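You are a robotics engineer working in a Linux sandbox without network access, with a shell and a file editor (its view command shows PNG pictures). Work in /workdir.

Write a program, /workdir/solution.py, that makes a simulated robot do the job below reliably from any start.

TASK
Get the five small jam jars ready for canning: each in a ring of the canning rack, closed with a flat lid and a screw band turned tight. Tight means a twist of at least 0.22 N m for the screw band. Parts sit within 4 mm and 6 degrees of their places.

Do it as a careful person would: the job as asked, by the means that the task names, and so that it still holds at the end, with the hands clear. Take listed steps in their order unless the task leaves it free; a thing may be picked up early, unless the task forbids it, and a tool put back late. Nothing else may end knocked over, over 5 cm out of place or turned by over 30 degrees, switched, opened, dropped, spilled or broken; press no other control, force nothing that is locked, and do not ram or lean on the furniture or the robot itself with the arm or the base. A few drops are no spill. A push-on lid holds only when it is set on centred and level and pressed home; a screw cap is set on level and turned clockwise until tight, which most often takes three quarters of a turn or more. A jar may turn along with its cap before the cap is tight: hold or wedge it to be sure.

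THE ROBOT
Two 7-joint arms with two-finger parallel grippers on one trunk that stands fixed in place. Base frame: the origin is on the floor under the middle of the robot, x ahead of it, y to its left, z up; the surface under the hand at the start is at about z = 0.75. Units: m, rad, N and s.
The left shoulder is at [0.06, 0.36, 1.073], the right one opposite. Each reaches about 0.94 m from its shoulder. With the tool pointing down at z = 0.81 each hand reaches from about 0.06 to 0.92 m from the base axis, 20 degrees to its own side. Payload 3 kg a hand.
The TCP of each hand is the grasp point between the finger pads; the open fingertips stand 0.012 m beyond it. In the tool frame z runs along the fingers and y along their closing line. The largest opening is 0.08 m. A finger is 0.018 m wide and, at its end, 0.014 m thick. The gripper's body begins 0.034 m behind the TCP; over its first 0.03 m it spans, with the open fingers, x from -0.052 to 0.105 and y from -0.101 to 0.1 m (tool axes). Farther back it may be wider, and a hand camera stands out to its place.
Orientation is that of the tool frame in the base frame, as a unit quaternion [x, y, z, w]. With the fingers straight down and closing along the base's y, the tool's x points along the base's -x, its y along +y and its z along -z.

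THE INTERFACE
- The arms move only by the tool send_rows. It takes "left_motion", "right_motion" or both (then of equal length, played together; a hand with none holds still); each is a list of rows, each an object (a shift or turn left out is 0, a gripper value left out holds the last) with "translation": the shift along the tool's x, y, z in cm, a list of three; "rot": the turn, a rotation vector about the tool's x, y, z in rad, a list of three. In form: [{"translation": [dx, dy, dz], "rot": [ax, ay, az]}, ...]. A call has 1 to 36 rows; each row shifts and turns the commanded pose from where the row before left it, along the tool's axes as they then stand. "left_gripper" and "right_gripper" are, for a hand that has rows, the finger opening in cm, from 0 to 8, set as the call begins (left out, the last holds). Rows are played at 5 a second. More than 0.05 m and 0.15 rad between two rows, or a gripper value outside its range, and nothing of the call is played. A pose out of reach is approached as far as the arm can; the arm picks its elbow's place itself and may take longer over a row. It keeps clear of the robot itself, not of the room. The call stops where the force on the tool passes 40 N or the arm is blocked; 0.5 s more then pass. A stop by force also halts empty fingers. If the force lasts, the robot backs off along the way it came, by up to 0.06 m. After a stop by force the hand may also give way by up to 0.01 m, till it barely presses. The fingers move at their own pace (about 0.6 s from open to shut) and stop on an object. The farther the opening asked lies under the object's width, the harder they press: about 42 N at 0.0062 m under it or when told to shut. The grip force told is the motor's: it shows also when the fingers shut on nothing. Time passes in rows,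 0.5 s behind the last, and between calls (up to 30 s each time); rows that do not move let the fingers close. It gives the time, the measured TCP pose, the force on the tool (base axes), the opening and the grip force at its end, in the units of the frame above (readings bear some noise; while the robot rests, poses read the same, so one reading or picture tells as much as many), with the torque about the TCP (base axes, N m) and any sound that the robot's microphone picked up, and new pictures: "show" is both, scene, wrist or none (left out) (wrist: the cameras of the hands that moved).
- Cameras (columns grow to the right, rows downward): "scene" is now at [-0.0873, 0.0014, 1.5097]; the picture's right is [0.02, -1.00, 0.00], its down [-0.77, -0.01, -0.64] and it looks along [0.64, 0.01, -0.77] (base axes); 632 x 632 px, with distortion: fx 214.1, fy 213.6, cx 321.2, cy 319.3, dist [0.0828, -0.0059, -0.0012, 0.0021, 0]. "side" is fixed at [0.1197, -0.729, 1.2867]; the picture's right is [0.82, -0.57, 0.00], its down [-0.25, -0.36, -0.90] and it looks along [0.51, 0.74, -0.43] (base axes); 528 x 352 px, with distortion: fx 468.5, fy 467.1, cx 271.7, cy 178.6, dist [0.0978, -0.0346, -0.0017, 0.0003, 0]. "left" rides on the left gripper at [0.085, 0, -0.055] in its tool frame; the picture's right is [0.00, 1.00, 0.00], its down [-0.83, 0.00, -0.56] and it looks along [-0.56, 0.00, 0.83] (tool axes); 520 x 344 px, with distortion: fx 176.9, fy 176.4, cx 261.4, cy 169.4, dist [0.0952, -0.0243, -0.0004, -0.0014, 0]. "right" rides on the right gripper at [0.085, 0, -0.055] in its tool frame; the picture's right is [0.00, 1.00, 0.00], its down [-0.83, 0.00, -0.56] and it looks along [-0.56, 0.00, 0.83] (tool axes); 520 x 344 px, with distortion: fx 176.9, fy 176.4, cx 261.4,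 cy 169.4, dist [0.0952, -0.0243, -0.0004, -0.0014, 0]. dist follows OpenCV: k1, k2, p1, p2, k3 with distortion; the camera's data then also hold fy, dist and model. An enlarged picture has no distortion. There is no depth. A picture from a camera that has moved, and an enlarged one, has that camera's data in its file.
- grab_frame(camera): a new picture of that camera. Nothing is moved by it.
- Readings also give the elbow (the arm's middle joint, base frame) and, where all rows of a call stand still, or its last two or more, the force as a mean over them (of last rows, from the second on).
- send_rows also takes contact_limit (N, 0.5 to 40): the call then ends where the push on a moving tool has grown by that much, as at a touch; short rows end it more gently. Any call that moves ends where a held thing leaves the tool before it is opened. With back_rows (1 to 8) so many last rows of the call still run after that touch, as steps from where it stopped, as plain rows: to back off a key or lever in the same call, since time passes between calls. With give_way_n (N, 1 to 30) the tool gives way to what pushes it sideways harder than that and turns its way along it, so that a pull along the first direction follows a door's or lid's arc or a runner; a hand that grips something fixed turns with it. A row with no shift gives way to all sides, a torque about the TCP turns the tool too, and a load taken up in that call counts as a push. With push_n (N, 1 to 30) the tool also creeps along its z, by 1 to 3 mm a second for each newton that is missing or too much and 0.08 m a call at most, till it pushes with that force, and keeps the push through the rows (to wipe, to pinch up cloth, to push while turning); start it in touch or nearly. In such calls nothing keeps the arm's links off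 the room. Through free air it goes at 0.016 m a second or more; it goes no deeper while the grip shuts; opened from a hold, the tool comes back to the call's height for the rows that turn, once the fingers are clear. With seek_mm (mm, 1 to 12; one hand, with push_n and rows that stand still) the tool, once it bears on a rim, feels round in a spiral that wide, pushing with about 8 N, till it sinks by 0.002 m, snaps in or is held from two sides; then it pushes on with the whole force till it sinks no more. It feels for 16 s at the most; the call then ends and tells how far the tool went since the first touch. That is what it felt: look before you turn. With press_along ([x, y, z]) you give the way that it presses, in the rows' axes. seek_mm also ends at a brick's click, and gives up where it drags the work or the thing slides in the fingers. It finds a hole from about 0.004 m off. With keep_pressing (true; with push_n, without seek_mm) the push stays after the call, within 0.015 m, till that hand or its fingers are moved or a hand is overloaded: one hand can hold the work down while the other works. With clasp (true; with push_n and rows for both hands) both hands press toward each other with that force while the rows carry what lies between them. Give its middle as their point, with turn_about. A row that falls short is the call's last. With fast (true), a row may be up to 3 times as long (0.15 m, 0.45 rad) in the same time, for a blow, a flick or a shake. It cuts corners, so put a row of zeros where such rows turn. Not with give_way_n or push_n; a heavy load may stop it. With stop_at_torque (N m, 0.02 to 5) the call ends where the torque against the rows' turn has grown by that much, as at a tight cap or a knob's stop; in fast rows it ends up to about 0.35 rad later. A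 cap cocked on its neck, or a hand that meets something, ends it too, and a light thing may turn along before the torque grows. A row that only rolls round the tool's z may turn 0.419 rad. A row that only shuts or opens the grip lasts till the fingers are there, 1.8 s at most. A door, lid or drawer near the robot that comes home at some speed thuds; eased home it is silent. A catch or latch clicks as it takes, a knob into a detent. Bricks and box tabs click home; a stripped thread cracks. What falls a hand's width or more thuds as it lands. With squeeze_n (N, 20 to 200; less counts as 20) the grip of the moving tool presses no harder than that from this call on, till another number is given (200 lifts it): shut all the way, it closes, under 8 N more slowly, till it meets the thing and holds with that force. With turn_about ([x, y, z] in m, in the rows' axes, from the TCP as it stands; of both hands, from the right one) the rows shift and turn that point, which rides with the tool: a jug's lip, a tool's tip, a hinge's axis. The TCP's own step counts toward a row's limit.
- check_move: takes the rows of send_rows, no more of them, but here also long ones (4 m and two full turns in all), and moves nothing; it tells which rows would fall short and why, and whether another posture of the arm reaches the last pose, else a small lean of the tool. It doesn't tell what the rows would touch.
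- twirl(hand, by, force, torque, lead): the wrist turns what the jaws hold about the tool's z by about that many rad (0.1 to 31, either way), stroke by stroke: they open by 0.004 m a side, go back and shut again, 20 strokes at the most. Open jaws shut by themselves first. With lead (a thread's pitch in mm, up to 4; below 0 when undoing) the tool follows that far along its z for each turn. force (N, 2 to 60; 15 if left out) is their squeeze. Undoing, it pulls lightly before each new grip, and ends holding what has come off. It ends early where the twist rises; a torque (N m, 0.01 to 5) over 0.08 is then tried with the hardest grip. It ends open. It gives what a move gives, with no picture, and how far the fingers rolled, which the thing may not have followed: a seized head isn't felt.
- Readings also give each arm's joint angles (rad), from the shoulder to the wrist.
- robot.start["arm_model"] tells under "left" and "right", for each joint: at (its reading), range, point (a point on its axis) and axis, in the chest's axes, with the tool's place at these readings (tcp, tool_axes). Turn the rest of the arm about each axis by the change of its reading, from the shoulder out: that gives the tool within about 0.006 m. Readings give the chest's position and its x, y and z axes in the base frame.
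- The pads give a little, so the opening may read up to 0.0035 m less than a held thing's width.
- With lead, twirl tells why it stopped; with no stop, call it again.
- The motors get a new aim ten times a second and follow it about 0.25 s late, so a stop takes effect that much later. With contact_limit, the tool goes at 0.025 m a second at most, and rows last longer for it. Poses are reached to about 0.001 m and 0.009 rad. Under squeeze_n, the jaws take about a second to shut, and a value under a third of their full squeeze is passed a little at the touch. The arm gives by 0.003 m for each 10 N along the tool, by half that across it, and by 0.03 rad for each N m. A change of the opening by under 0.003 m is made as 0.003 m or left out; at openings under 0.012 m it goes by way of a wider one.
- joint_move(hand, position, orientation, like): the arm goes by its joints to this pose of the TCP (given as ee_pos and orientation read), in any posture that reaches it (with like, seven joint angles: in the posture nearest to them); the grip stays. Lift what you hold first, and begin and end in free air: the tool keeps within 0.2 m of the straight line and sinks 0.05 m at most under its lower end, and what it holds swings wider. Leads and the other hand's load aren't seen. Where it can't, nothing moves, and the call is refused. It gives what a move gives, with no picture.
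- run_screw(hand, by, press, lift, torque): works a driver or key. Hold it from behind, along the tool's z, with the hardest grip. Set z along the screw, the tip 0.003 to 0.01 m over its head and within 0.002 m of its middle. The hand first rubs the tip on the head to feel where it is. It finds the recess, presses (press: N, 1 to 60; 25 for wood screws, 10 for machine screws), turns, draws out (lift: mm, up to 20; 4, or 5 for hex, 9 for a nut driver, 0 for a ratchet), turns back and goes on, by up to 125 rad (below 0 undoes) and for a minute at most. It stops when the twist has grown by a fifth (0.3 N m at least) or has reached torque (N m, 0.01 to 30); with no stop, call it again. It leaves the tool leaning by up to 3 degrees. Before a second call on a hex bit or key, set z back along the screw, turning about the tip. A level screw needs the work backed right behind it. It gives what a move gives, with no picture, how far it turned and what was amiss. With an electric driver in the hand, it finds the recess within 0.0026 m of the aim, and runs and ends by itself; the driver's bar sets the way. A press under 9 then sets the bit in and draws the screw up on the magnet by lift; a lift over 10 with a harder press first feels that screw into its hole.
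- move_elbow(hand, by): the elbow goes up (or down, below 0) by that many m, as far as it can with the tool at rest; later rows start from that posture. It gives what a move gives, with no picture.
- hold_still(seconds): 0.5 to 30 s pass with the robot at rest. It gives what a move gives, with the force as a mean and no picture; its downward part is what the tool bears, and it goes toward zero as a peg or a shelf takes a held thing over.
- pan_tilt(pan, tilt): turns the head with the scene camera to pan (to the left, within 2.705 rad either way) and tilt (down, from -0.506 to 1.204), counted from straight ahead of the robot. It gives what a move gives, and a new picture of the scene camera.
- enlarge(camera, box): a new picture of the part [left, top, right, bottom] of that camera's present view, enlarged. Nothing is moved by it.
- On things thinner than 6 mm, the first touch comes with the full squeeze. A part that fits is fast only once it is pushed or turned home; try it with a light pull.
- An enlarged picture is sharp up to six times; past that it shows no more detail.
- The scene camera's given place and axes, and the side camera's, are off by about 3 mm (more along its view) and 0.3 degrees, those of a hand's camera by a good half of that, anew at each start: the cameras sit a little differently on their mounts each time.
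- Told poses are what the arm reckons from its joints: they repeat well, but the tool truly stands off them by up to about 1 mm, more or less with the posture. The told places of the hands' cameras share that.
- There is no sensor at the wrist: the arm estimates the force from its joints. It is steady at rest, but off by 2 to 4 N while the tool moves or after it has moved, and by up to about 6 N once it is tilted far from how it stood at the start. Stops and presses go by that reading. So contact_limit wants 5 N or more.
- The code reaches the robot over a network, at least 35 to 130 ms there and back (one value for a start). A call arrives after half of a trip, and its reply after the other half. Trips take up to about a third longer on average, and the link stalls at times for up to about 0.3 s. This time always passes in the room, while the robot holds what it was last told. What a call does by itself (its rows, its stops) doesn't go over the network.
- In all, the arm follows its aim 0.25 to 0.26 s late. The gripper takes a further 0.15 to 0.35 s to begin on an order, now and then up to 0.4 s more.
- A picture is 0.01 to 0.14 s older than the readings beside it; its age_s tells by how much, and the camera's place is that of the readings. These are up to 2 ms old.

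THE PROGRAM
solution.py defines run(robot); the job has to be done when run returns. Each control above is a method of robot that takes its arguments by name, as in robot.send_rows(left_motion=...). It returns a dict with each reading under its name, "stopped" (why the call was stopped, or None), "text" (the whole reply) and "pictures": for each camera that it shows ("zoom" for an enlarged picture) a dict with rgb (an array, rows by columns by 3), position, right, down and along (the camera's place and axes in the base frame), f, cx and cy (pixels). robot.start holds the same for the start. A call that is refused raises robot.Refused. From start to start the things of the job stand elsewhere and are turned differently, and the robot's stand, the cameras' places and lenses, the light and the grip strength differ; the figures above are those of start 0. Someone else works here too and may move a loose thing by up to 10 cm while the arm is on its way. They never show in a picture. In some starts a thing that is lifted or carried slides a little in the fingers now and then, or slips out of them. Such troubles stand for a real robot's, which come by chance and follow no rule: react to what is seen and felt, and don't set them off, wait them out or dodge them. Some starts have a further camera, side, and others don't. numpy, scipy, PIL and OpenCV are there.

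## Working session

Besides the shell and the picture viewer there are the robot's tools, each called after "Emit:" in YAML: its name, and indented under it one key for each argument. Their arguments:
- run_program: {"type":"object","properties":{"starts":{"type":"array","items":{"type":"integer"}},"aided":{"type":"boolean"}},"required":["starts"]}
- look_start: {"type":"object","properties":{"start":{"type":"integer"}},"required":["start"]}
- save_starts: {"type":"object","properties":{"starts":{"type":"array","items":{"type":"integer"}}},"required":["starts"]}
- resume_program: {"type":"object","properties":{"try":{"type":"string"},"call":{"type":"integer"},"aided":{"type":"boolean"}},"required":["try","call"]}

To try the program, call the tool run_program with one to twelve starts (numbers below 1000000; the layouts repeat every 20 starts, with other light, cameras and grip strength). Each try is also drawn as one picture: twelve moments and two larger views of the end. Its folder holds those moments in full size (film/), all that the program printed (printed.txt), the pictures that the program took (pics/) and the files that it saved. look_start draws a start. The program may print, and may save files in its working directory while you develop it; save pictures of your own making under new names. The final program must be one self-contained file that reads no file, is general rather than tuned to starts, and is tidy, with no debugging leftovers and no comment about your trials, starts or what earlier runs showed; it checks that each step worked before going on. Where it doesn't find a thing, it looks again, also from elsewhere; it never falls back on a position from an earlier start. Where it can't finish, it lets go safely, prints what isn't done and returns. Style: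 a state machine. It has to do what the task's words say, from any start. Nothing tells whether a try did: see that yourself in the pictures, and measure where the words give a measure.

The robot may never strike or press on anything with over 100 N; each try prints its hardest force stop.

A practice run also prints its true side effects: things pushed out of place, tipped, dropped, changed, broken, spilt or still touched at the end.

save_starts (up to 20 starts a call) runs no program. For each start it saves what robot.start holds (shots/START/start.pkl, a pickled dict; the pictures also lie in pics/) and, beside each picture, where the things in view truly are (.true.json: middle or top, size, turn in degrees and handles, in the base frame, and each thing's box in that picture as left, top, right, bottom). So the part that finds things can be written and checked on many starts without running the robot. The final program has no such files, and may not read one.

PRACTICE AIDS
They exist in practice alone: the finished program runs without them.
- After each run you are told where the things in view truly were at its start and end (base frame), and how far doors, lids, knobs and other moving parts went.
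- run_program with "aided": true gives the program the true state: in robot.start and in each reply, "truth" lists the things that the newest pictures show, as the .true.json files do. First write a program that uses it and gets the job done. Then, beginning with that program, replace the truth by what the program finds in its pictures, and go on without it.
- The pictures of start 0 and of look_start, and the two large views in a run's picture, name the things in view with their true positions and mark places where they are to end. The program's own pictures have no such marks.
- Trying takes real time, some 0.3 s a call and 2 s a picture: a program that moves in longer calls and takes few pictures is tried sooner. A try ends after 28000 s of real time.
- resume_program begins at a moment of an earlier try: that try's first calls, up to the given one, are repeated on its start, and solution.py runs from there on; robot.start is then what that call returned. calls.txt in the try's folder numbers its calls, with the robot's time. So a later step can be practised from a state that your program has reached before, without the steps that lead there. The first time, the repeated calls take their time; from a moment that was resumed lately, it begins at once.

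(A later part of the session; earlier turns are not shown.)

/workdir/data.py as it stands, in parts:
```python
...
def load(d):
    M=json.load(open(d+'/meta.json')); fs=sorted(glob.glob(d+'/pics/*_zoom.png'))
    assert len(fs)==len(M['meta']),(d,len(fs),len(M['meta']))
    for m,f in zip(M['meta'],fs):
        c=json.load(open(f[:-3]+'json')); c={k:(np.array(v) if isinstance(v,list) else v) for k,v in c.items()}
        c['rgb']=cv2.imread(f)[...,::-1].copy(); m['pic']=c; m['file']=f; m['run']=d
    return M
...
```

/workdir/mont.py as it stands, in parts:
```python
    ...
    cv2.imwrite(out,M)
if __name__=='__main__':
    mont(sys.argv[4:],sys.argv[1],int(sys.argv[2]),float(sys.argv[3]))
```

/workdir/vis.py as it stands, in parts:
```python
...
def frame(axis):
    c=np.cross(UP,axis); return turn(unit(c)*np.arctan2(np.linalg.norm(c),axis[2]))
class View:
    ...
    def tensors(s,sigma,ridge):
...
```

View /workdir/v/a.png

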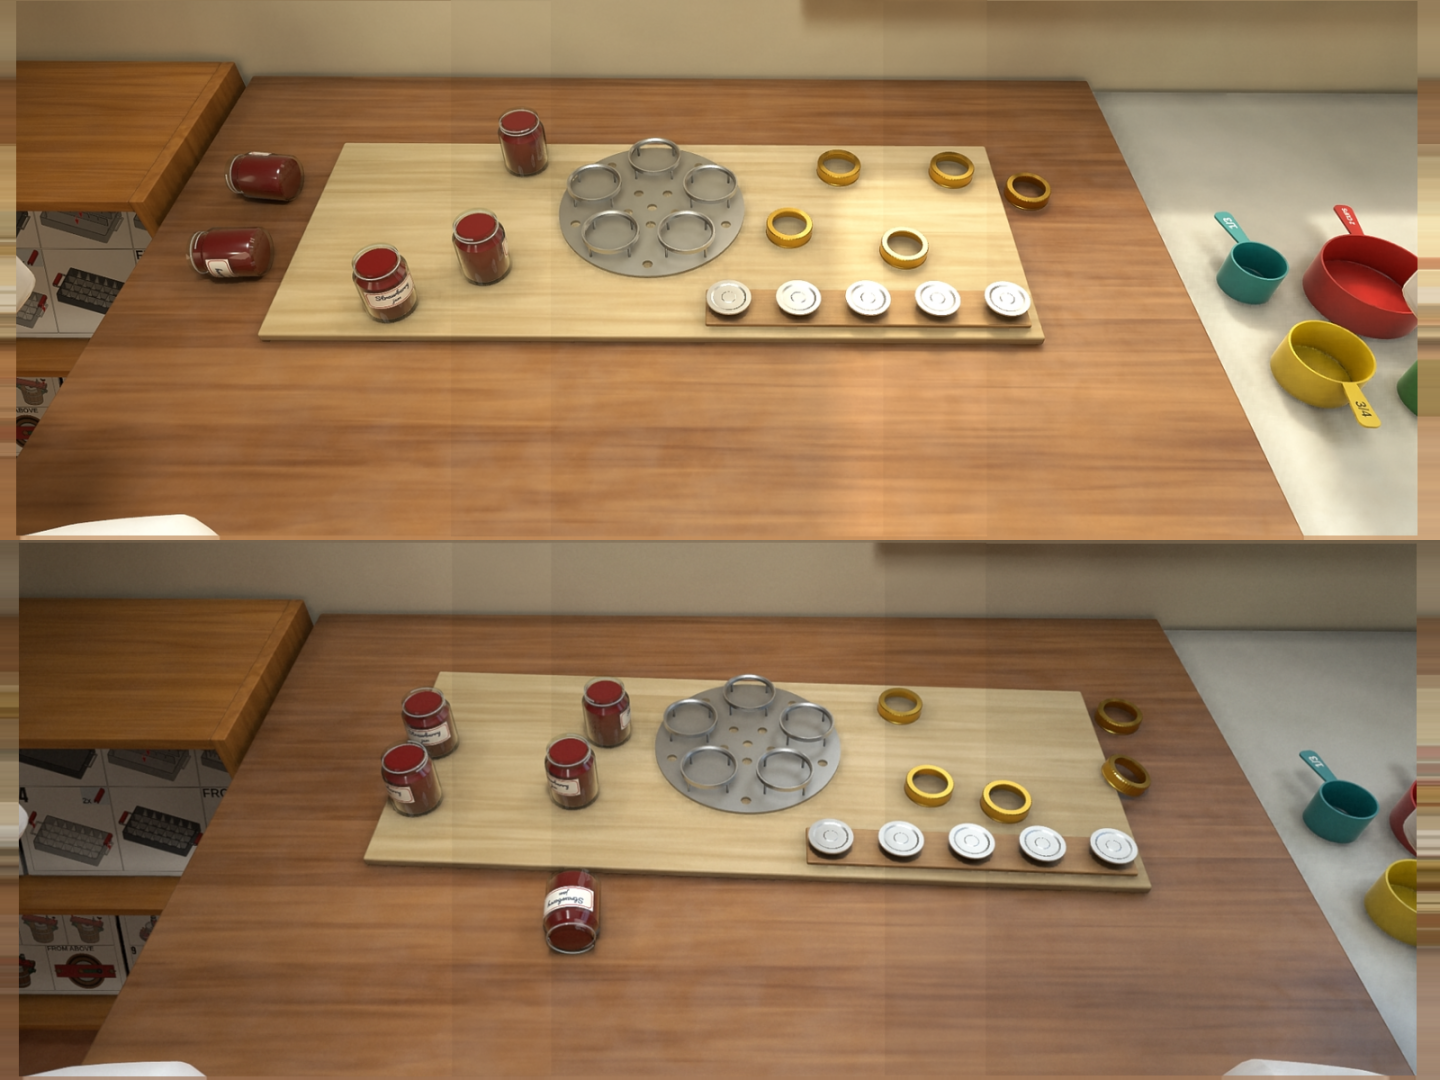

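```bash
cd /workdir && cat > src/a_head.py <<'E'
"""Closes five jam jars with lid and screw band and stands them in the canning rack.

Each jar is brought to a free spot on the table, gets its lid and band there, is tightened
between both hands and then goes into the farthest free ring.  The head camera finds the
things, the hand cameras measure them.  Units are m, rad, N and s in the base frame.
"""
import itertools
from collections import Counter
from dataclasses import dataclass

import cv2
import numpy as np
from scipy.spatial.transform import Rotation

# The workplace.  A part's own frame lies in the middle of its underside, z along its axis.
TABLE = 0.75
BOARD = TABLE + 0.012
LID_STAND = BOARD + 0.017
JARS = 5
JAR_RADIUS, JAR_HEIGHT, CLOSED_HEIGHT = 0.028, 0.074, 0.0775
THREAD_PITCH = 0.005
LID_RADIUS, LID_HEIGHT, LID_SEAT = 0.024, 0.004, 0.072
BAND_RADIUS, BAND_HEIGHT, BAND_SEAT = 0.0275, 0.015, 0.0625
RACK_RADIUS, RACK_FLOOR, RING_TOP, RING_CIRCLE = 0.112, 0.003, 0.025, 0.074

EYE = np.eye(3)
UP = EYE[2]
DEG = np.pi / 180


# ---------------------------------------------------------------- geometry

def turn(vector):
    return Rotation.from_rotvec(vector).as_matrix()


def turn_between(R0, R1):
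    """The rotation vector that takes R0 to R1, in R0's axes."""
    return Rotation.from_matrix(R0.T @ R1).as_rotvec()


def norm(v):
    return np.linalg.norm(v, axis=-1)


def unit(v):
    return v / (norm(v)[..., None] + 1e-12)


def level(angle):
    return np.array([np.cos(angle), np.sin(angle), 0.0])


def bearing(v):
    return np.arctan2(v[1], v[0])


def at_height(p, z):
    return np.array([p[0], p[1], z])


def swing(a, b):
    """The shortest rotation that takes direction a to direction b."""
    axis = np.cross(a, b)
    return turn(unit(axis) * np.arctan2(norm(axis), a @ b))


def ramp(x, low, high):
    return np.clip((x - low) / (high - low), 0, 1)


def steps(count, whole=2 * np.pi):
    return np.arange(count) * whole / count


@dataclass(eq=False)
class Pose:
    p: np.ndarray
    R: np.ndarray
    quality: float = 0.0

    @property
    def axis(self):
        return self.R[:, 2]

    @property
    def tilt(self):
        return np.arccos(np.clip(self.axis[2], -1, 1))

    def point(self, height):
        return self.p + height * self.axis

    def moved(self, shift):
        return Pose(self.p + shift, self.R, self.quality)

    def then(self, other):
        return Pose(self.p + self.R @ other.p, self.R @ other.R, other.quality)

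    def inverse(self):
        return Pose(-self.R.T @ self.p, self.R.T, self.quality)
E
cat > src/b_vision.py <<'E'


# ---------------------------------------------------------------- outlines of the parts
# An outline takes the camera's place in the part's frame and gives the visible curves as
# rows of (point, tangent, kind of curve).

EDGE, BRIGHT_LINE = 0, 1


def circle(radius, z, count=48, middle=0.0, turns=1.0, rise=0.0, kind=EDGE):
    a = np.arange(int(count * turns)) * 2 * np.pi / count
    out = np.c_[np.cos(a), np.sin(a), 0 * a]
    points = middle + radius * out + np.outer(z + rise * a / (2 * np.pi), UP)
    return np.c_[points, np.cross(UP, out), 0 * a + kind]


def facing(curve, eye):
    return np.sum(np.cross(curve[:, 3:6], UP) * unit(eye - curve[:, :3]), axis=1)


def near_side(curve, eye):
    return curve[facing(curve, eye) > 0.15]


def flanks(radius, low, high, count, eye):
    spread = np.arccos(min(1.0, radius / norm(eye[:2])))
    return np.array([[*(radius * level(bearing(eye) + side * spread) + z * UP), *UP, EDGE]
                     for side in (-1, 1) for z in np.linspace(low, high, count)])


def around(radius, first=0.0):
    return [radius * level(a + first) for a in steps(JARS)]


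def jar_mouth(eye):
    """The white thread, without the part of it that the jam hides."""
    thread = circle(0.0233, 0.0638, 72, turns=1.4, rise=THREAD_PITCH, kind=BRIGHT_LINE)
    toward, climb = facing(thread, eye), unit(eye - thread[:, :3])[:, 2]
    over_jam = thread[:, 2] + 0.002 * climb / np.maximum(-toward, 1e-3) > 0.0675
    return thread[(toward > 0) | (over_jam & (climb > 0.2))]


def jar_body(eye):
    return np.vstack([flanks(JAR_RADIUS, 0.005, 0.052, 20, eye), near_side(circle(0.027, 0.002), eye)])


def jar_side(eye):
    return np.vstack([jar_mouth(eye), jar_body(eye), flanks(0.0225, 0.062, 0.073, 4, eye)])


def lid_top(eye):
    return np.vstack([circle(LID_RADIUS, LID_HEIGHT, 64), circle(0.01895, LID_HEIGHT, 32),
                      circle(0.0169, 0.0033, 24), circle(0.0068, 0.0042, 8)])


def band_top(eye):
    return np.vstack([circle(0.0261, BAND_HEIGHT, 64), circle(0.0203, BAND_HEIGHT, 64),
                      near_side(circle(0.0271, 0.001), eye)])


def rack_plate(eye):
    holes = [0.0] + around(0.030, np.pi / JARS) + around(0.094, np.pi / JARS)
    return np.vstack([circle(RACK_RADIUS, RACK_FLOOR, 96)] + [circle(0.0057, RACK_FLOOR, 10, h) for h in holes])


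# How far a fit may move from its guess: x, y, z and the turns about x, y, z.
FLAT = (0.1, 0.1, 0.02, 1e-6, 1e-6, 1e-6)
TILTED = (0.1, 0.1, 0.02, 0.3, 0.3, 1e-6)
SWIVELLED = (0.1, 0.1, 0.003, 1e-6, 1e-6, 1.0)
FAINT = 0.02
LEANS = [turn(16 * DEG * level(a)) for a in steps(8)]


# ---------------------------------------------------------------- pictures

def blur(image, sigma):
    return cv2.GaussianBlur(image, (0, 0), sigma)


class View:
    """An undistorted picture with its camera, in which outlines are found."""

    def __init__(self, picture, shift=0.0):
        self.rgb = picture["rgb"].astype(np.float32)
        self.eye = np.array(picture["position"]) + shift
        self.axes = Rotation.from_matrix([picture["right"], picture["down"], picture["along"]]).as_matrix()
        self.focus = picture["f"]
        self.middle = np.array([picture["cx"], picture["cy"]])
        self.light = blur(self.rgb.mean(axis=2), 8) + 8
        red, green, blue = np.log(blur(self.rgb, 1) + 6).transpose(2, 0, 1)
        self.hue, self.warmth = red - 2 * green + blue, red - blue
        self.tensors = {}

    def project(self, points):
        d = (points - self.eye) @ self.axes.T
        return self.middle + self.focus * d[..., :2] / np.maximum(d[..., 2:], 1e-3)

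    def on_plane(self, pixel, z):
        ray = np.r_[(pixel - self.middle) / self.focus, 1] @ self.axes
        return self.eye + ray * (z - self.eye[2]) / ray[2]

    @staticmethod
    def sample(image, pixels):
        grid = pixels.reshape(-1, pixels.shape[-2], 2).astype(np.float32)
        return cv2.remap(image, grid, None, cv2.INTER_LINEAR).reshape(pixels.shape[:-1] + image.shape[2:])

    def tensor(self, kind, sigma):
        """The local line or edge contrast as a 2 x 2 tensor for each pixel."""
        key = (kind, round(sigma, 1))
        if key not in self.tensors:
            if kind == BRIGHT_LINE:
                blue = blur(self.rgb[..., 2], sigma) * sigma ** 2 / 4
                parts = [-cv2.Sobel(blue, -1, *order) / self.light for order in ((2, 0), (1, 1), (0, 2))]
            else:
                soft = blur(self.rgb, sigma) * np.hypot(sigma, 1) / 8
                gx, gy = (cv2.Sobel(soft, -1, *order) / self.light[..., None] for order in ((1, 0), (0, 1)))
                parts = [(a * b).mean(axis=2) for a, b in ((gx, gx), (gx, gy), (gy, gy))]
            self.tensors[key] = np.dstack(parts).astype(np.float32)
        return self.tensors[key]

    def contrast(self, pixels, normals, kinds, per_mm, coarse=False):
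        """How strongly a curve with these normals shows at these pixels."""
        result = np.zeros(pixels.shape[:-1])
        for kind in np.unique(kinds):
            chosen = kinds == kind
            width = (0.8 if coarse else 0.5) if kind == BRIGHT_LINE else (0.6 if coarse else 0.2)
            t = self.sample(self.tensor(kind, max(0.8, round(width * per_mm * 4) / 4)), pixels[..., chosen, :])
            nx, ny = normals[chosen].T
            across = t[..., 0] * nx * nx + 2 * t[..., 1] * nx * ny + t[..., 2] * ny * ny
            along = abs(t[..., 0] + t[..., 2] - across)
            result[..., chosen] = across - along if kind == BRIGHT_LINE else np.sqrt(abs(across)) - np.sqrt(along)
        return np.maximum(result, 0)

    def curves(self, outline, pose):
        rows = outline(pose.R.T @ (self.eye - pose.p))
        points = rows[:, :3] @ pose.R.T + pose.p
        pixels = self.project(points)
        tangents = unit(self.project(points + 1e-4 * rows[:, 3:6] @ pose.R.T) - pixels)
        per_mm = self.focus / max((points.mean(axis=0) - self.eye) @ self.axes[2], 0.03) / 1000
        return points, pixels, tangents[:, ::-1] * [1, -1], rows[:, 6], per_mm

    def search(self, outline, guess, span):
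        """Slides the outline about level, and gives the pose where it shows best."""
        points, _, normals, kinds, per_mm = self.curves(outline, guess)
        line = np.linspace(-span, span, 2 * int(span / 0.0015) + 1)
        shifts = np.stack(np.meshgrid(line, line, [0.0]), axis=-1).reshape(-1, 3)
        c = self.contrast(self.project(points[::2] + shifts[:, None]), normals[::2], kinds[::2], per_mm, True)
        scores = (c / (c + 3 * FAINT)).mean(axis=1)
        return Pose(guess.p + shifts[scores.argmax()], guess.R, scores.max())

    def refine(self, outline, pose, freedom):
        """Draws the outline onto the curves next to it; the quality is the share that lies on them."""
        stiffness, moved = 1 / np.square(freedom), np.zeros(6)
        for reach_mm in (2.5, 2.5, 2, 1.5, 1.5, 1, 1, 0.7, 0.7):
            points, pixels, normals, kinds, per_mm = self.curves(outline, pose)
            d = np.linspace(-1, 1, 21) * max(reach_mm * per_mm, 2)
            c = self.contrast(pixels + d[:, None, None] * normals, normals, kinds, per_mm)
            i = np.arange(len(points))
            k = np.clip((c / (c + 4 * FAINT) * np.exp(-(d / d[-1]) ** 2)[:, None]).argmax(axis=0), 1, 19)
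            for _ in range(3):
                k = np.clip(k + np.argmax([c[k - 1, i], c[k, i], c[k + 1, i]], axis=0) - 1, 1, 19)
            before, peak, after = c[k - 1, i], c[k, i], c[k + 1, i]
            found = peak >= np.maximum(before, after)
            bend = np.minimum(2 * (before - 2 * peak + after), -1e-9)
            offset = d[k] + found * (d[1] - d[0]) * (before - after) / bend
            weight = found * peak / (peak + FAINT) / (1 + (offset / (0.35 * d[-1])) ** 2) ** 2
            pivot = points.mean(axis=0)
            ways = [*EYE] + [np.cross(axis, points - pivot) for axis in EYE]
            J = np.array([np.sum((self.project(points + 1e-5 * way) - pixels) * normals, axis=1) for way in ways]) / 1e-5
            step = np.linalg.solve((J * weight) @ J.T + np.diag(stiffness), J @ (weight * offset) - stiffness * moved)
            moved += step
            Q = turn(step[3:])
            pose = Pose(pivot + Q @ (pose.p - pivot) + step[:3], Q @ pose.R, weight.mean())
        return pose

    def locate(self, outline, guesses, span, freedom, keep=4):
        found = sorted((self.search(outline, guess, span) for guess in guesses), key=lambda f: -f.quality)
        return best(self.refine(outline, f, freedom) for f in found[:keep])


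def best(poses):
    return max(poses, key=lambda pose: pose.quality)


def centred(middle, height, turns):
    """Poses of a part of this height with its middle at this point."""
    return [Pose(middle - R[:, 2] * height / 2, R) for R in turns]


def spun(turns, count):
    return [R @ turn(a * UP) for R in turns for a in steps(count)]
E
cat > src/c_survey.py <<'E'


# ---------------------------------------------------------------- the survey of the table

def stitch(pictures):
    """One picture from overlapping enlargements of the same camera."""
    focus, size, middle = 1000.0, (1600, 600), (800.0, 270.0)
    total = count = 0
    for picture in pictures:
        k = focus / picture["f"]
        warp = np.array([[k, 0, middle[0] - k * picture["cx"]], [0, k, middle[1] - k * picture["cy"]]])
        inside = np.pad(np.ones(np.subtract(picture["rgb"].shape[:2], 4), np.float32), 2)
        weight = blur(cv2.warpAffine(inside, warp, size), 2)[..., None] ** 4 + 1e-9
        total += weight * cv2.warpAffine(picture["rgb"].astype(np.float32), warp, size, borderMode=cv2.BORDER_REPLICATE)
        count += weight
    return dict(pictures[0], rgb=total / count, f=focus, cx=middle[0], cy=middle[1])


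def largest_hull(mask):
    mask = cv2.morphologyEx(mask.astype(np.uint8), cv2.MORPH_OPEN, np.ones((5, 5), np.uint8))
    outlines = cv2.findContours(mask, cv2.RETR_EXTERNAL, cv2.CHAIN_APPROX_SIMPLE)[0]
    return cv2.convexHull(max(outlines, key=cv2.contourArea))[:, 0] if outlines else np.zeros((3, 2), np.int32)


def ring_places(rack):
    return [rack.p + rack.R @ (middle + RACK_FLOOR * UP) for middle in around(RING_CIRCLE)]


class Survey:
    """Where the things lie, to about a centimetre, as the head camera shows them."""

    def __init__(self, view, known_rack=None):
        self.view = view
        ground = np.stack(np.meshgrid(np.arange(0.28, 0.98, 0.003), np.arange(-0.7, 0.75, 0.003), [TABLE]), -1)[:, :, 0]
        pixels = view.project(ground)
        front = pixels[(ground[..., 0] < 0.48) & (abs(ground[..., 1]) < 0.35)]
        hue = view.hue - np.median(view.sample(view.hue, front))
        warmth = view.warmth / np.median(view.sample(view.warmth, front))
        self.jam, self.gold, self.steel = ramp(hue, 0.15, 0.5), ramp(-hue, 0.45, 0.85), ramp(warmth, 0.75, 0.3)

        hue, warmth = view.sample(hue, pixels), view.sample(warmth, pixels)
        table = largest_hull((abs(hue) < 0.4) & (warmth > 0.5))
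        self.unexplained = np.zeros_like(self.jam)
        cv2.fillConvexPoly(self.unexplained, pixels[table[:, 1], table[:, 0]].astype(np.int32), 1)
        self.unexplained = cv2.dilate(self.unexplained, np.ones((25, 25), np.uint8))
        board = largest_hull((abs(hue + 0.25) < 0.15) & (warmth > 0.5))
        corners = [view.on_plane(pixels[row, column], BOARD)[:2] for column, row in board]
        middle, size, angle = cv2.minAreaRect(np.float32(corners) * 1000)
        self.board, self.board_half = Pose(np.r_[middle, 0] / 1000, turn(angle * DEG * UP)), np.array(size) / 2000

        self.rack = self.find_rack(known_rack)
        self.racked = [place for place in ring_places(self.rack) if self.holds_closed_jar(place)]
        for place in self.racked:
            self.explain(place, JAR_RADIUS + 0.008, CLOSED_HEIGHT + 0.005)
        self.jars = list(self.find_jars())
        self.explain(self.rack.p, RACK_RADIUS + 0.005, RING_TOP)
        self.bands = list(self.find_bands())
        self.lids = list(self.find_lids())

    def off_board(self, points):
        """The distance from the board's rim, below 0 on the board."""
        d = abs((points - self.board.p) @ self.board.R)[..., :2] - self.board_half
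        return norm(np.maximum(d, 0)) + np.minimum(d.max(axis=-1), 0)

    def floor(self, p):
        return BOARD if self.off_board(p) < 0 else TABLE

    def explain(self, base, radius, height):
        """Takes the picture of an upright cylinder out of the further search."""
        rim = np.vstack([circle(radius, z, 24, base)[:, :3] for z in (0, height)])
        cv2.fillConvexPoly(self.unexplained, cv2.convexHull(self.view.project(rim).astype(np.int32)), 0)

    def blobs(self, colour, sigma, least, most=9):
        for _ in range(most):
            _, peak, _, pixel = cv2.minMaxLoc(blur(colour * self.unexplained, sigma))
            if peak < least:
                return
            yield np.array(pixel, float)
            cv2.circle(self.unexplained, pixel, sigma, 0, -1)

    def seen_at(self, pixel, height):
        """The point that shows at this pixel, so high over the table or the board."""
        floor = self.floor(self.view.on_plane(pixel, BOARD + height))
        return self.view.on_plane(pixel, floor + height)

    def find_rack(self, known):
        turns = [turn(a * UP) for a in steps(12, 2 * np.pi / JARS)]
        if known is not None:
            rack = self.view.locate(rack_plate, [Pose(at_height(known.p, BOARD), known.R)], 0.02, SWIVELLED)
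            if rack.quality > 0.25:
                return rack
        pixel = cv2.minMaxLoc(blur(self.steel * self.unexplained, 45))[3]
        middle = self.view.search(lambda eye: circle(RACK_RADIUS, RACK_FLOOR),
                                  Pose(self.view.on_plane(np.array(pixel), BOARD), EYE), 0.08).p
        return self.view.locate(rack_plate, [Pose(middle, R) for R in turns], 0.006, SWIVELLED)

    def holds_closed_jar(self, place):
        band = self.view.locate(band_top, [Pose(place + BAND_SEAT * UP, EYE)], 0.005, FLAT)
        wall = near_side(circle(BAND_RADIUS, BAND_SEAT + 0.007, middle=place), self.view.eye)
        return band.quality > 0.3 and self.view.sample(self.gold, self.view.project(wall[:, :3])).mean() > 0.3

    def find_jars(self):
        """Upright open jars come with their fit, all others with their middle alone."""
        for pixel in self.blobs(self.jam, 12, 0.22):
            guesses = centred(self.seen_at(pixel, 0.055) - 0.018 * UP, JAR_HEIGHT, spun([EYE], 4))
            jar = self.view.locate(jar_mouth, guesses, 0.03, (0.1, 0.1, 0.001, 1e-6, 1e-6, 1e-6), keep=2)
            inside = self.view.project(circle(0.012, 0.0675, 12, jar.p)[:, :3])
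            if jar.quality > 0.33 and self.view.sample(self.jam * self.unexplained, inside).mean() > 0.6:
                self.explain(jar.p, JAR_RADIUS + 0.005, JAR_HEIGHT + 0.003)
                yield jar
                continue
            rows, columns = np.indices(self.jam.shape)
            for _ in range(3):
                weight = self.jam * self.unexplained * (np.hypot(columns - pixel[0], rows - pixel[1]) < 48)
                pixel = np.array([np.sum(weight * columns), np.sum(weight * rows)]) / weight.sum()
            middle = self.seen_at(pixel, 0.035)
            self.explain(middle - 0.025 * UP, 0.048, 0.05)
            yield Pose(middle - 0.035 * UP, EYE)

    def find_bands(self):
        for pixel in self.blobs(self.gold, 14, 0.12):
            middle = self.seen_at(pixel, BAND_HEIGHT / 2)
            band = self.view.locate(band_top, centred(middle, BAND_HEIGHT, [EYE] + LEANS), 0.027,
                                    (0.1, 0.1, 0.001, 0.2, 0.2, 1e-6))
            self.explain(band.p if band.quality > 0.3 else middle, BAND_RADIUS + 0.006, BAND_HEIGHT + 0.002)
            if band.quality > 0.3:
                yield band

    def find_lids(self):
        for pixel in self.blobs(self.steel - blur(self.steel * self.unexplained, 40), 10, 0.25):
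            lid = self.view.locate(lid_top, [Pose(self.view.on_plane(pixel, LID_STAND), EYE)], 0.015,
                                   (0.1, 0.1, 0.001, 1e-6, 1e-6, 1e-6))
            self.explain(lid.p, LID_RADIUS + 0.006, LID_HEIGHT)
            if lid.quality > 0.3:
                yield lid
E
cat > build.sh <<'E'
#!/bin/sh
cd /workdir && cat src/[a-y]_*.py > sol.py && cat sol.py $1 > solution.py
E
chmod +x build.sh; cat src/[a-y]_*.py > sol.py; cat > ts1.py <<'E'
from sol import *
import pickle,glob,time
def report(s,T,tag):
    out=[tag]
    for name,L,h in(('rack',[s.rack],0.012),('jar',s.jars,0.037),('band',s.bands,0.0075),('lid',s.lids,0.002)):
        tt=[t for t in T if name in t['name']]; o=[]
        for x in L:
            t=min(tt,key=lambda t:norm(x.point(h)[:2]-t['centre'][:2])); e=norm(x.point(h)[:2]-t['centre'][:2])*1000
            o.append('%d/%d%s'%(e,x.quality*100,'t' if t['tilt'] else ''))
        out.append('%s%d[%s]'%(name,len(L),' '.join(o)))
    print(*out,'B',(s.board_half*2).round(2),len(s.racked))
if __name__=='__main__':
  for d in sorted(glob.glob('runs/009_*')):
    S=pickle.load(open(d+'/survey.pkl','rb')); t0=time.time(); s=Survey(View(stitch(S['pics']))); report(s,S['truth'],d[-2:]+' %.1fs'%(time.time()-t0))
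E
python3 ts1.py
```

```text
40 5.4s rack1[5/46] jar6[5/67 3/0t 7/58 5/68 7/76 398/0t] band5[11/46t 18/33 11/43 15/34 16/41] lid5[4/46 5/41 4/42 4/43 4/38] B [0.37 0.33] 0
41 5.4s rack1[735/7] jar6[6/75 5/66 6/68 5/70 7/0t 295/0] band5[4/40 5/43 3/74 3/69 4/67] lid5[3/52 4/49 4/48 3/51 5/49] B [0.84 0.32] 0
42 6.6s rack1[722/5] jar6[1/0t 4/64 4/0t 3/52 2/74 259/0t] band5[9/44 11/43 5/61 10/60 9/67] lid4[3/51 1/48 2/50 2/48] B [0.34 0.32] 0
44 5.8s rack1[8/39] jar6[25/0t 10/67 9/64 10/70 10/72 327/0] band5[10/41 11/43 9/40 9/36 9/37] lid3[9/33 8/38 7/36] B [0.84 0.32] 0
46 4.9s rack1[3/47] jar6[7/66 6/60 7/65 5/43 5/0t 348/0] band5[5/43t 2/70 3/45 2/70 1/49] lid5[2/51 1/48 2/45 2/49 2/49] B [0.84 0.33] 0
49 4.6s rack1[712/7] jar5[5/73 6/59 6/69 6/69 7/0t] band5[8/38 6/66 8/55 6/74 7/74] lid5[6/57 6/57 6/58 6/61 6/50] B [0.98 0.48] 0
50 5.9s rack1[3/50] jar6[4/0t 1/65 2/70 1/72 1/78 435/0] band5[4/66 4/67 4/46 4/63 4/47] lid5[4/48 3/46 3/52 4/52 3/51] B [0.84 0.33] 0
51 5.1s rack1[776/6] jar5[5/0t 7/56 7/58 8/68 9/68] band5[12/32 8/58t 15/42 14/61 2/66] lid4[2/55 2/48 3/45 3/41] B [0.32 0.51] 0
52 5.3s rack1[3/42] jar6[4/72 5/57 7/44 5/46 6/66 308/0] band5[4/43t 0/39 0/45 0/33 16/52] lid5[13/46 10/51 11/54 10/52 11/49] B [0.32 0.45] 0
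56 5.7s rack1[2/48] jar6[4/67 5/59 6/65 4/70 10/0t 283/0] band5[12/62 2/74 2/67 12/69 10/69] lid5[2/52 3/50 2/52 2/51 2/50] B [0.51 0.32] 0
```

```bash
cd /workdir && rm -f v/a.png && python3 - <<'E'
from sol import *
import pickle,glob,data
ims=[]
for s in (41,42,44,49,51,52):
    S=pickle.load(open('runs/009_start%d/survey.pkl'%s,'rb')); view=View(stitch(S['pics']))
    ground = np.stack(np.meshgrid(np.arange(0.28, 0.98, 0.003), np.arange(-0.7, 0.75, 0.003), [TABLE]), -1)[:, :, 0]
    pixels = view.project(ground); front = pixels[(ground[..., 0] < 0.48) & (abs(ground[..., 1]) < 0.35)]
    hue = view.hue - np.median(view.sample(view.hue, front)); w0=np.median(view.sample(view.warmth, front)); warmth = view.warmth / w0
    h,w=view.sample(hue,pixels),view.sample(warmth,pixels); print(s,w0)
    f=lambda a:cv2.applyColorMap((a*255).astype(np.uint8).T[::-1,::-1].copy(),cv2.COLORMAP_TURBO)[...,::-1]
    ims+=[view.sample(view.rgb,pixels).astype(np.uint8).transpose(1,0,2)[::-1,::-1],f(ramp(h,-0.5,0.5)),f(ramp(w,-0.25,1.75))]
data.grid(ims,3)
E
```

```text
41 0.76724386
42 0.7191719
44 0.6116829
49 0.55474406
51 0.7597227
52 0.73399156
```

View /workdir/v/a.png

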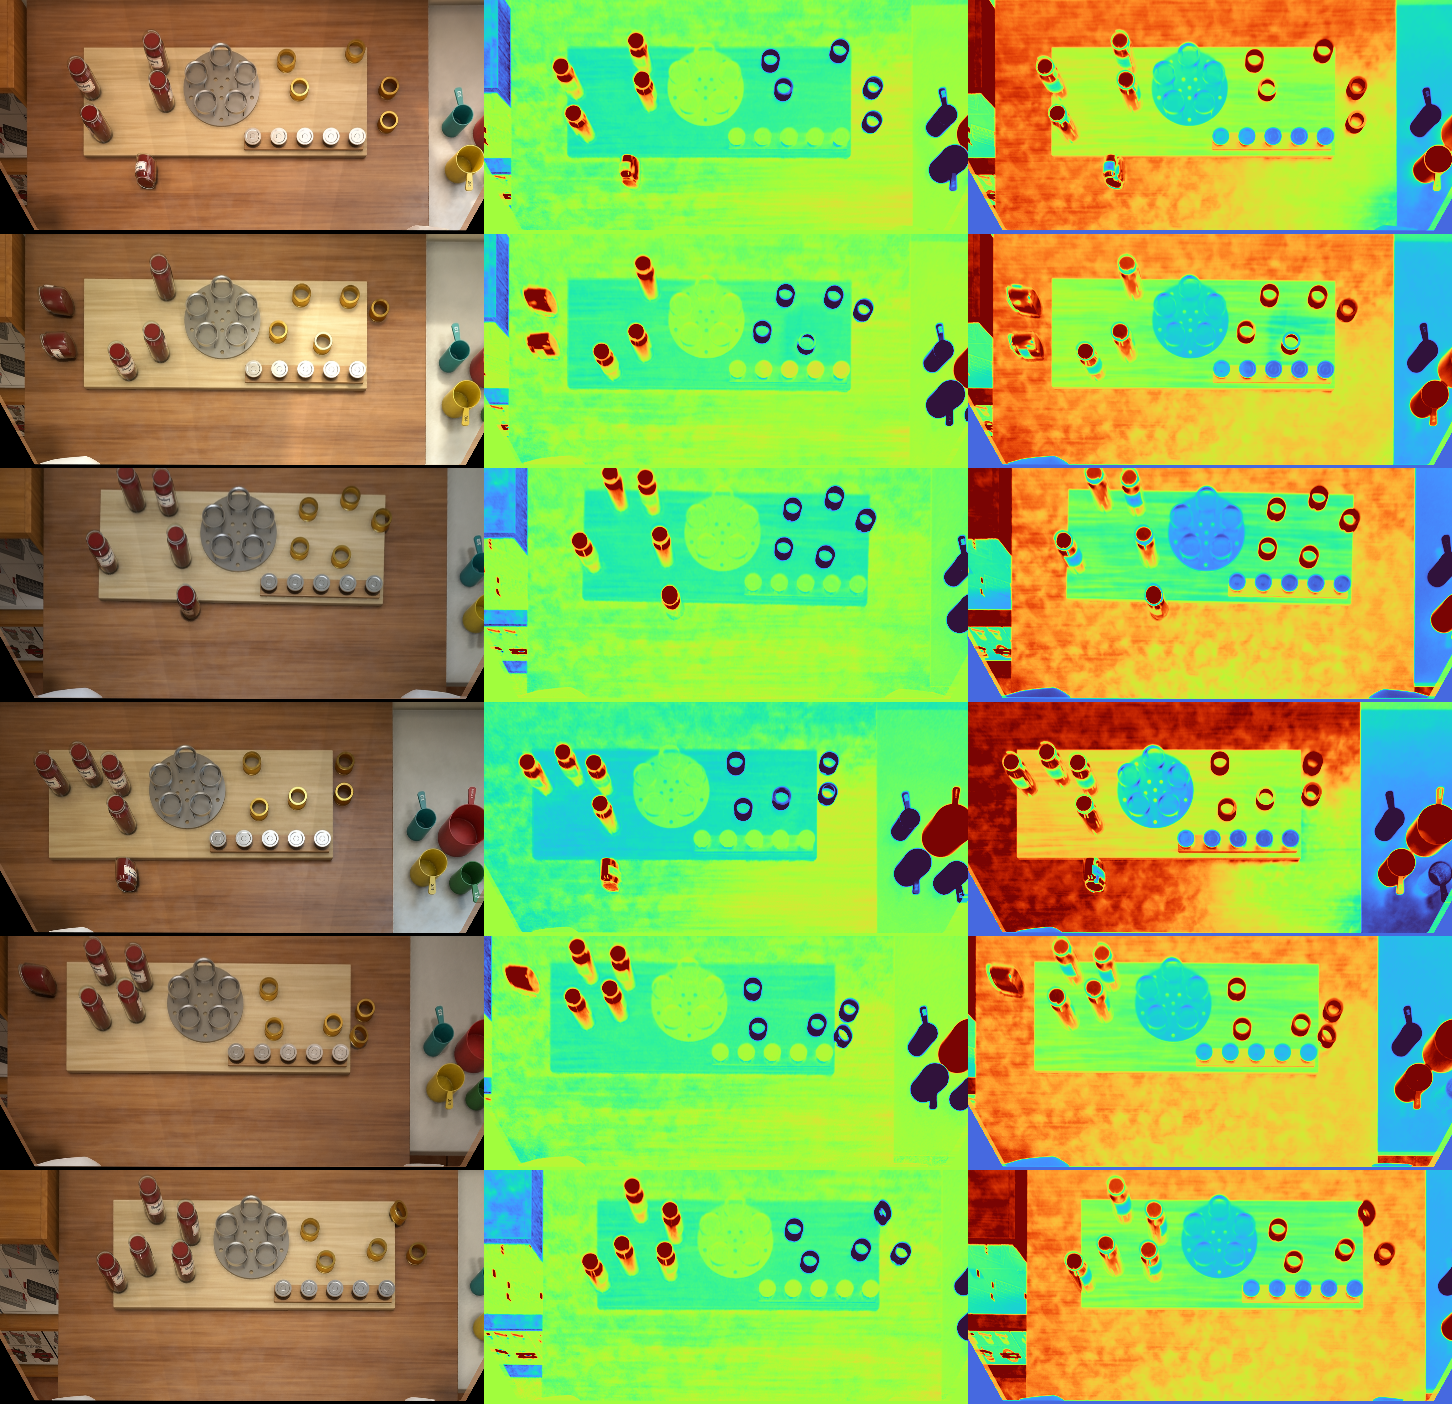

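```bash
cd /workdir && python3 - <<'E'
s=open('src/c_survey.py').read()
a=s.index('def largest_hull'); b=s.index('def ring_places')
s=s[:a]+s[b:]
a=s.index('        ground = np.stack'); b=s.index('        self.rack = self.find_rack')
s=s[:a]+'''        front = view.project(self.ground(TABLE)[(abs(self.YS) < 0.35)][:, self.XS < 0.48])
        hue = view.hue - np.median(view.sample(view.hue, front))
        warmth = view.warmth - np.median(view.sample(view.warmth, front))
        self.jam, self.gold, self.steel = ramp(hue, 0.15, 0.5), ramp(-hue, 0.45, 0.85), ramp(-warmth, 0.15, 0.55)
        self.unexplained = self.find_table()
        self.board, self.board_half = self.find_board()
'''+s[b:]
s=s.replace('''shows them."""

    def __init__''','''shows them."""

    XS, YS = np.arange(0.33, 0.97, 0.003), np.arange(-0.72, 0.75, 0.003)

    def __init__''')
s=s.replace('''    def off_board(''','''    def ground(self, z):
        return np.stack(np.meshgrid(self.XS, self.YS, [z]), axis=-1)[:, :, 0]

    def from_above(self, points):
        return np.log(self.view.sample(self.view.rgb, self.view.project(points)) + 6)

    def find_table(self):
        """The part of the picture between the table's two ends."""
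        flat = self.from_above(self.ground(TABLE))
        change = cv2.dilate(norm(flat[4:] - flat[:-4]), np.ones((5, 1)))
        ends = self.YS[2:-2][np.percentile(change, 35, axis=1) > 0.2]
        left, right = min(ends[ends > 0.3], default=self.YS[-1]), max(ends[ends < -0.3], default=self.YS[0])
        corners = np.array([[x, y, TABLE] for x in (0.28, 1.04) for y in (left + 0.01, right - 0.01)])
        mask = np.zeros_like(self.jam)
        return cv2.fillConvexPoly(mask, cv2.convexHull(self.view.project(corners).astype(np.int32)), 1)

    def find_board(self):
        """The light rectangle on the table, as its pose and its half sides."""
        def sides(profile, places):
            rise = profile[4:] - profile[:-4]
            return places[2:-2][[rise.argmax(), rise.argmin()]], np.ptp(rise)

        tries = []
        for angle in np.arange(-8, 8.5) * DEG:
            R = turn(angle * UP)
            points = self.ground(BOARD) @ R.T
            green = self.from_above(points)[..., 1]
            xs, sharpness = sides(np.median(green[abs(self.YS) < 0.3], axis=0), self.XS)
            across = (self.XS > xs[0]) & (self.XS < xs[1])
            if across.any():
                on_table = self.view.sample(self.unexplained, self.view.project(points[:, across])).min(axis=1) > 0
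                on_table &= np.roll(on_table, 12) & np.roll(on_table, -12)
                ys, _ = sides(np.median(green[on_table][:, across], axis=1), self.YS[on_table])
                tries.append((sharpness, Pose(R @ [xs.mean(), ys.mean(), 0], R), np.array([np.ptp(xs), np.ptp(ys)]) / 2))
        return max(tries, key=lambda t: t[0], default=(0, Pose(np.zeros(3), EYE), np.zeros(2)))[1:]

    def off_board(''')
s=s.replace('''pixel = cv2.minMaxLoc(blur(self.steel * self.unexplained, 45))[3]''','''pixel = cv2.minMaxLoc(blur((self.steel - cv2.blur(self.steel, (351, 351))) * self.unexplained, 40))[3]''')
s=s.replace('''self.blobs(self.steel - blur(self.steel * self.unexplained, 40), 10, 0.25)''','''self.blobs(self.steel - cv2.blur(self.steel * self.unexplained, (121, 121)), 10, 0.25)''')
s=s.replace('''self.view.locate(lid_top, [Pose(self.view.on_plane(pixel, LID_STAND), EYE)], 0.015,''','''self.view.locate(lambda eye: circle(LID_RADIUS, LID_HEIGHT), [Pose(self.view.on_plane(pixel, LID_STAND), EYE)], 0.015,''')
open('src/c_survey.py','w').write(s)
E
./build.sh; python3 ts1.py
```

```text
40 5.4s rack1[5/46] jar5[16/56 3/0t 19/50 19/62 22/65] band5[11/46t 18/33 11/43 15/34 16/41] lid5[4/49 4/50 4/47 4/42 4/47] B [0.01 0.01] 0
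41 4.6s rack1[3/50] jar5[6/70 7/69 8/70 10/64 7/0t] band5[12/34 11/42 3/74 3/69 9/64] lid5[3/65 5/61 4/69 4/69 3/67] B [0.01 0.83] 0
42 5.1s rack1[2/47] jar5[1/0t 4/64 4/0t 3/52 2/74] band5[4/53 2/48 5/61 1/60 3/67] lid5[3/72 2/70 2/71 1/74 1/67] B [0.32 0.83] 0
44 4.6s rack1[8/39] jar5[25/0t 10/67 9/64 10/70 10/72] band5[10/41 11/43 9/40 9/36 9/37] lid5[8/34 7/44 8/43 9/40 8/38] B [0.32 0.83] 0
46 4.2s rack1[3/48] jar5[20/52 18/49 22/49 5/43 5/0t] band5[5/43t 2/70 3/45 2/70 1/49] lid5[2/63 2/64 2/67 2/61 2/57] B [0.32 0.61] 0
49 4.0s rack1[5/51] jar5[12/70 13/49 17/59 15/60 7/0t] band5[8/38 7/64 8/55 6/70 7/75] lid5[6/80 6/79 6/81 6/84 6/63] B [0.01 0.83] 0
50 4.6s rack1[3/50] jar5[4/0t 1/65 2/70 1/72 14/63] band5[4/66 4/67 4/46 4/63 4/47] lid5[4/64 3/65 4/66 3/62 3/53] B [0.32 0.83] 0
51 4.4s rack1[5/41] jar5[5/0t 22/60 21/65 24/58 26/59] band5[12/32 8/58t 15/42 14/61 2/66] lid5[2/61 3/57 3/52 3/61 4/45] B [0.01 0.83] 0
52 4.4s rack1[3/42] jar5[10/67 7/62 7/53 8/60 8/70] band5[4/43t 14/43 12/50 13/43 16/52] lid5[13/54 11/62 10/63 10/62 12/62] B [0.32 0.59] 0
56 4.2s rack1[2/38] jar5[9/71 10/63 10/64 10/67 10/0t] band5[12/62 2/74 2/67 12/69 10/69] lid5[2/76 2/69 2/70 2/72 3/60] B [0.01 0.83] 0
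```

```bash
cd /workdir && python3 - <<'E'
s=open('src/c_survey.py').read()
s=s.replace('''            rise = profile[4:] - profile[:-4]
            return places[2:-2][[rise.argmax(), rise.argmin()]], np.ptp(rise)
''','''            rise = profile[4:] - profile[:-4]
            strength = np.triu(rise[:, None] - rise, 50)
            return places[2:-2][list(np.unravel_index(strength.argmax(), strength.shape))], strength.max()
''')
s=s.replace("sides(np.median(green[on_table][:, across], axis=1)","sides(np.percentile(green[on_table][:, across], 75, axis=1)")
open('src/c_survey.py','w').write(s)
E
./build.sh; python3 ts1.py
```

```text
40 3.4s rack1[5/46] jar5[5/67 3/0t 7/58 5/68 7/76] band5[11/46t 3/40 4/47 4/39 4/45] lid5[4/49 4/50 4/47 4/42 4/47] B [0.32 0.83] 0
41 4.0s rack1[3/50] jar5[6/75 5/66 6/68 5/70 7/0t] band5[4/40 5/43 3/74 3/69 4/67] lid5[3/65 5/61 4/69 4/69 3/67] B [0.32 0.83] 0
42 4.2s rack1[2/47] jar5[1/0t 4/64 4/0t 3/52 2/74] band5[4/53 2/48 5/61 1/60 3/67] lid5[3/72 2/70 2/71 1/74 1/67] B [0.32 0.83] 0
44 4.0s rack1[8/39] jar5[25/0t 10/67 9/64 10/70 10/72] band5[10/41 11/43 9/40 9/36 9/37] lid5[8/34 7/44 8/43 9/40 8/38] B [0.32 0.83] 0
46 4.1s rack1[3/48] jar5[7/66 6/60 7/65 5/43 5/0t] band5[5/43t 2/70 3/45 2/70 1/49] lid5[2/63 2/64 2/67 2/61 2/57] B [0.32 0.83] 0
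49 3.9s rack1[5/51] jar5[5/73 6/59 6/69 6/69 7/0t] band5[8/38 6/66 8/55 6/74 7/75] lid5[6/80 6/79 6/81 6/84 6/63] B [0.32 0.83] 0
50 3.8s rack1[3/50] jar5[4/0t 1/65 2/70 1/72 14/63] band5[4/66 4/67 4/46 4/63 4/47] lid5[4/64 3/65 4/66 3/62 3/53] B [0.32 0.83] 0
51 3.9s rack1[5/41] jar5[5/0t 7/56 7/58 8/68 9/68] band5[2/38 8/58t 3/46 2/62 2/66] lid5[2/61 3/57 3/52 3/61 4/45] B [0.32 0.83] 0
52 3.9s rack1[3/42] jar5[4/72 5/57 7/44 5/46 6/66] band5[4/43t 14/43 12/50 13/43 16/52] lid5[13/54 11/62 10/63 10/62 12/62] B [0.32 0.83] 0
56 3.8s rack1[2/38] jar5[4/67 5/59 6/65 4/70 10/0t] band5[3/65 2/74 2/67 2/68 3/71] lid5[2/76 2/69 2/70 2/72 3/60] B [0.32 0.83] 0
```

```bash
cd /workdir && python3 - <<'E'
import pickle,numpy as np
S=pickle.load(open('shots/5/start.pkl','rb'))
for h in('left','right'): print(h,np.round(S['arm_model'][h]['range'],2).tolist(),S['arm_model'][h]['at'])
print([k for k in S]); print({k:v for k,v in S['pictures']['left'].items() if k!='rgb'})
E
cat t5.py | head -40; cat t6.py; tail -c 2500 runs/007_start5/printed.txt
```

```text
left [[-2.86, 2.86], [-1.73, 1.73], [-2.86, 2.86], [0.1, 3.04], [-2.86, 2.86], [-0.58, 3.12], [-3.65, 2.08]] [0.22899, 0.22637, 0.07313, 1.77936, -0.01815, 1.13673, 0.30735]
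right [[-2.86, 2.86], [-1.73, 1.73], [-2.86, 2.86], [0.1, 3.04], [-2.86, 2.86], [-0.58, 3.12], [-3.65, 2.08]] [0.10629, 0.17977, 0.0363, 2.03087, -0.00803, 0.93131, 0.14626]
['stopped', 'text', 'time_s', 'left_ee_pos', 'left_orientation', 'left_contact_force', 'left_torque', 'left_gripper_width', 'left_gripper_force', 'left_joint angles', 'left_elbow', 'right_ee_pos', 'right_orientation', 'right_contact_force', 'right_torque', 'right_gripper_width', 'right_gripper_force', 'right_joint angles', 'right_elbow', 'chest position', 'chest axes', 'head pan, tilt', 'pictures', 'arm_model']
{'position': array([0.5702, 0.1778, 1.1236]), 'right': array([-5.e-04,  1.e+00, -5.e-04]), 'down': array([8.270e-01, 7.000e-04, 5.622e-01]), 'along': array([ 5.622e-01, -1.000e-04, -8.270e-01]), 'f': 176.9, 'cx': 261.4, 'cy': 169.4, 'fy': 176.4, 'dist': array([ 0.0952, -0.0243, -0.0004, -0.0014,  0.    ]), 'model': 'radial', 'age_s': 0.106}
from data import *
ims=[]
c=pic('runs/002_start0/pics/008_zoom.png'); a=c['along']
ims.append(rect(c,[0.765,0.55,0.778],[0,1,0],[a[2],0,-a[0]],0.05,0.045,0.0002,gain=2))
c=pic('runs/002_start0/pics/020_zoom.png'); r=c['right']
ims.append(rect(c,[0.542,0.152,0.799],r,[0,0,-1],0.05,0.045,0.0002,gain=1.3))
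c=pic('runs/002_start0/pics/012_zoom.png')
ims.append(rect(c,[0.54,-0.224,0.783],[0,1,0],[1,0,0],0.05,0.045,0.0002,gain=1.3))
c=pic('runs/002_start0/pics/017_zoom.png')
ims.append(rect(c,[0.619,-0.129,0.777],[0,1,0],[1,0,0],0.05,0.045,0.0002,gain=1.3))
c=pic('runs/002_start0/pics/005_zoom.png')
ims.append(rect(c,[0.707,0.088,0.765],[0,1,0],[1,0,0],0.125,0.1125,0.0005,gain=1.3))
ims.append(rect(c,[0.707,0.088,0.787],[0,1,0],[1,0,0],0.125,0.1125,0.0005,gain=1.3))
grid(ims,3)
from data import *
ims=[]
for s,i in ((22,2),(31,3),(21,2)):
    M=load(f'runs/008_start{s}'); m=[m for m in M['meta'] if m['tag']=='pads'][i]; c=m['pic']
    print(c['f'],c['cx'],c['cy'],m['read'][m['cam']+'_gripper_width'])
    im=(255*(c['rgb']/255.)**0.6).astype(np.uint8)
    big=cv2.resize(np.hstack([im[50:200,20:140],im[50:200,380:500]]),None,fx=4,fy=4,interpolation=cv2.INTER_CUBIC)
    if s==22:
      for x in range(0,120,10):
        for y in range(0,150,10): cv2.drawMarker(big,(x*4+2,y*4+2),(0,255,0),cv2.MARKER_CROSS,5)
      ims.append(big)
    else: ims.append(cv2.resize(im,None,fx=0.9,fy=0.9))
grid([ims[0],np.vstack(ims[1:])],2)
w 122.4 F [-0.4, 0.7, -1.8] T 0.19 LT -0.65 w 0.0541 20.4  [-30.0, -142.0, -118.0] 
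turn [0.4009, 0.005, 0.9127] yaw 118.5 F [1.9, -1.3, -2.4] T 0.14 LT -0.7 w 0.0538 20.0  [-30.0, -142.0, -119.0] 
turn [0.401, 0.0053, 0.9126] yaw 116.0 F [0.0, -0.2, -1.0] T 0.4 LT -0.96 w 0.0538 19.4  [-31.0, -143.0, -119.0] 
turn [0.4009, 0.0051, 0.9124] yaw 112.2 F [-0.3, -0.2, -1.4] T 0.58 LT -1.02 w 0.0538 20.6  [-32.0, -144.0, -121.0] 
turn [0.4004, 0.0056, 0.9126] yaw 108.3 F [-0.2, -0.4, -2.2] T 0.43 LT -0.88 w 0.0544 21.1  [-32.0, -145.0, -121.0] 
turn [0.4005, 0.0057, 0.9127] yaw 104.7 F [-1.2, -0.9, -1.7] T 0.3 LT -0.78 w 0.0544 20.7  [-32.0, -145.0, -121.0] 
turn [0.4007, 0.0052, 0.9123] yaw 101.6 F [-0.4, -0.6, -0.1] T 0.29 LT -0.71 w 0.0544 21.3  [-32.0, -145.0, -121.0] 
turn [0.4007, 0.0052, 0.9124] yaw 97.4 F [-0.3, -0.1, -0.4] T 0.18 LT -0.55 w 0.0541 20.4  [-32.0, -144.0, -121.0] 
turn [0.4007, 0.0053, 0.9125] yaw 94.3 F [-0.2, 1.5, -0.3] T 0.3 LT -0.53 w 0.0538 19.9  [-32.0, -144.0, -121.0] 
turn [0.4009, 0.0052, 0.9125] yaw 91.5 F [0.6, -1.6, -1.2] T 0.5 LT -0.87 w 0.0538 19.6  [-33.0, -145.0, -122.0] 
turn [0.4008, 0.0051, 0.9124] yaw 87.7 F [0.7, 0.0, -2.0] T 0.46 LT -0.84 w 0.0538 20.5  [-34.0, -146.0, -122.0] 
turn [0.4012, 0.0054, 0.9126] yaw 84.0 F [-0.4, -0.9, -2.2] T 0.39 LT -0.77 w 0.0541 21.3  [-34.0, -146.0, -123.0] 
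turn [0.4012, 0.0051, 0.9127] yaw 80.8 F [-0.1, 1.6, -0.7] T 0.38 LT -0.91 w 0.0544 20.7  [-34.0, -147.0, -123.0] 
turn [0.401, 0.005, 0.9128] yaw 77.2 F [3.8, -0.1, -0.7] T 0.31 LT -0.76 w 0.0544 20.7  [-34.0, -147.0, -123.0] 
turn [0.4011, 0.0043, 0.9129] yaw 73.5 F [4.7, -1.9, -1.3] T 0.18 LT -0.68 w 0.0541 20.6  [-34.0, -146.0, -123.0] 
turn [0.4013, 0.0048, 0.9127] yaw 69.9 F [2.8, -1.5, -0.6] T 0.26 LT -0.73 w 0.0538 19.3  [-34.0, -146.0, -123.0] 
turn [0.4012, 0.0047, 0.9127] yaw 67.3 F [2.1, -0.9, 0.1] T 0.54 LT -0.93 w 0.0534 19.4  [-35.0, -147.0, -124.0] 
turn [0.4019, 0.0045, 0.9125] yaw 63.5 F [2.8, -2.3, -0.9] T 0.59 LT -0.96 w 0.0538 19.7  [-37.0, -149.0, -126.0] 
turn [0.4018, 0.0041, 0.9127] yaw 60.3 F [2.8, -0.1, -1.8] T 0.57 LT -1.05 w 0.0538 19.7  [-38.0, -151.0, -128.0] 
turn [0.4022, 0.0046, 0.9123] yaw 56.7 F [4.4, -2.3, -2.2] T 0.64 LT -0.81 w 0.0538 20.8  [-39.0, -152.0, -128.0] 
turn [0.4023, 0.0047, 0.9124] yaw 53.0 F [6.4, -2.0, -3.0] T 0.71 LT -0.84 w 0.0541 20.5  [-39.0, -152.0, -129.0] 
turn [0.4035, 0.0048, 0.9126] yaw 49.6 F [7.9, -0.4, -2.9] T 0.42 LT -0.66 w 0.0534 19.4  [-39.0, -152.0, -129.0] 
```

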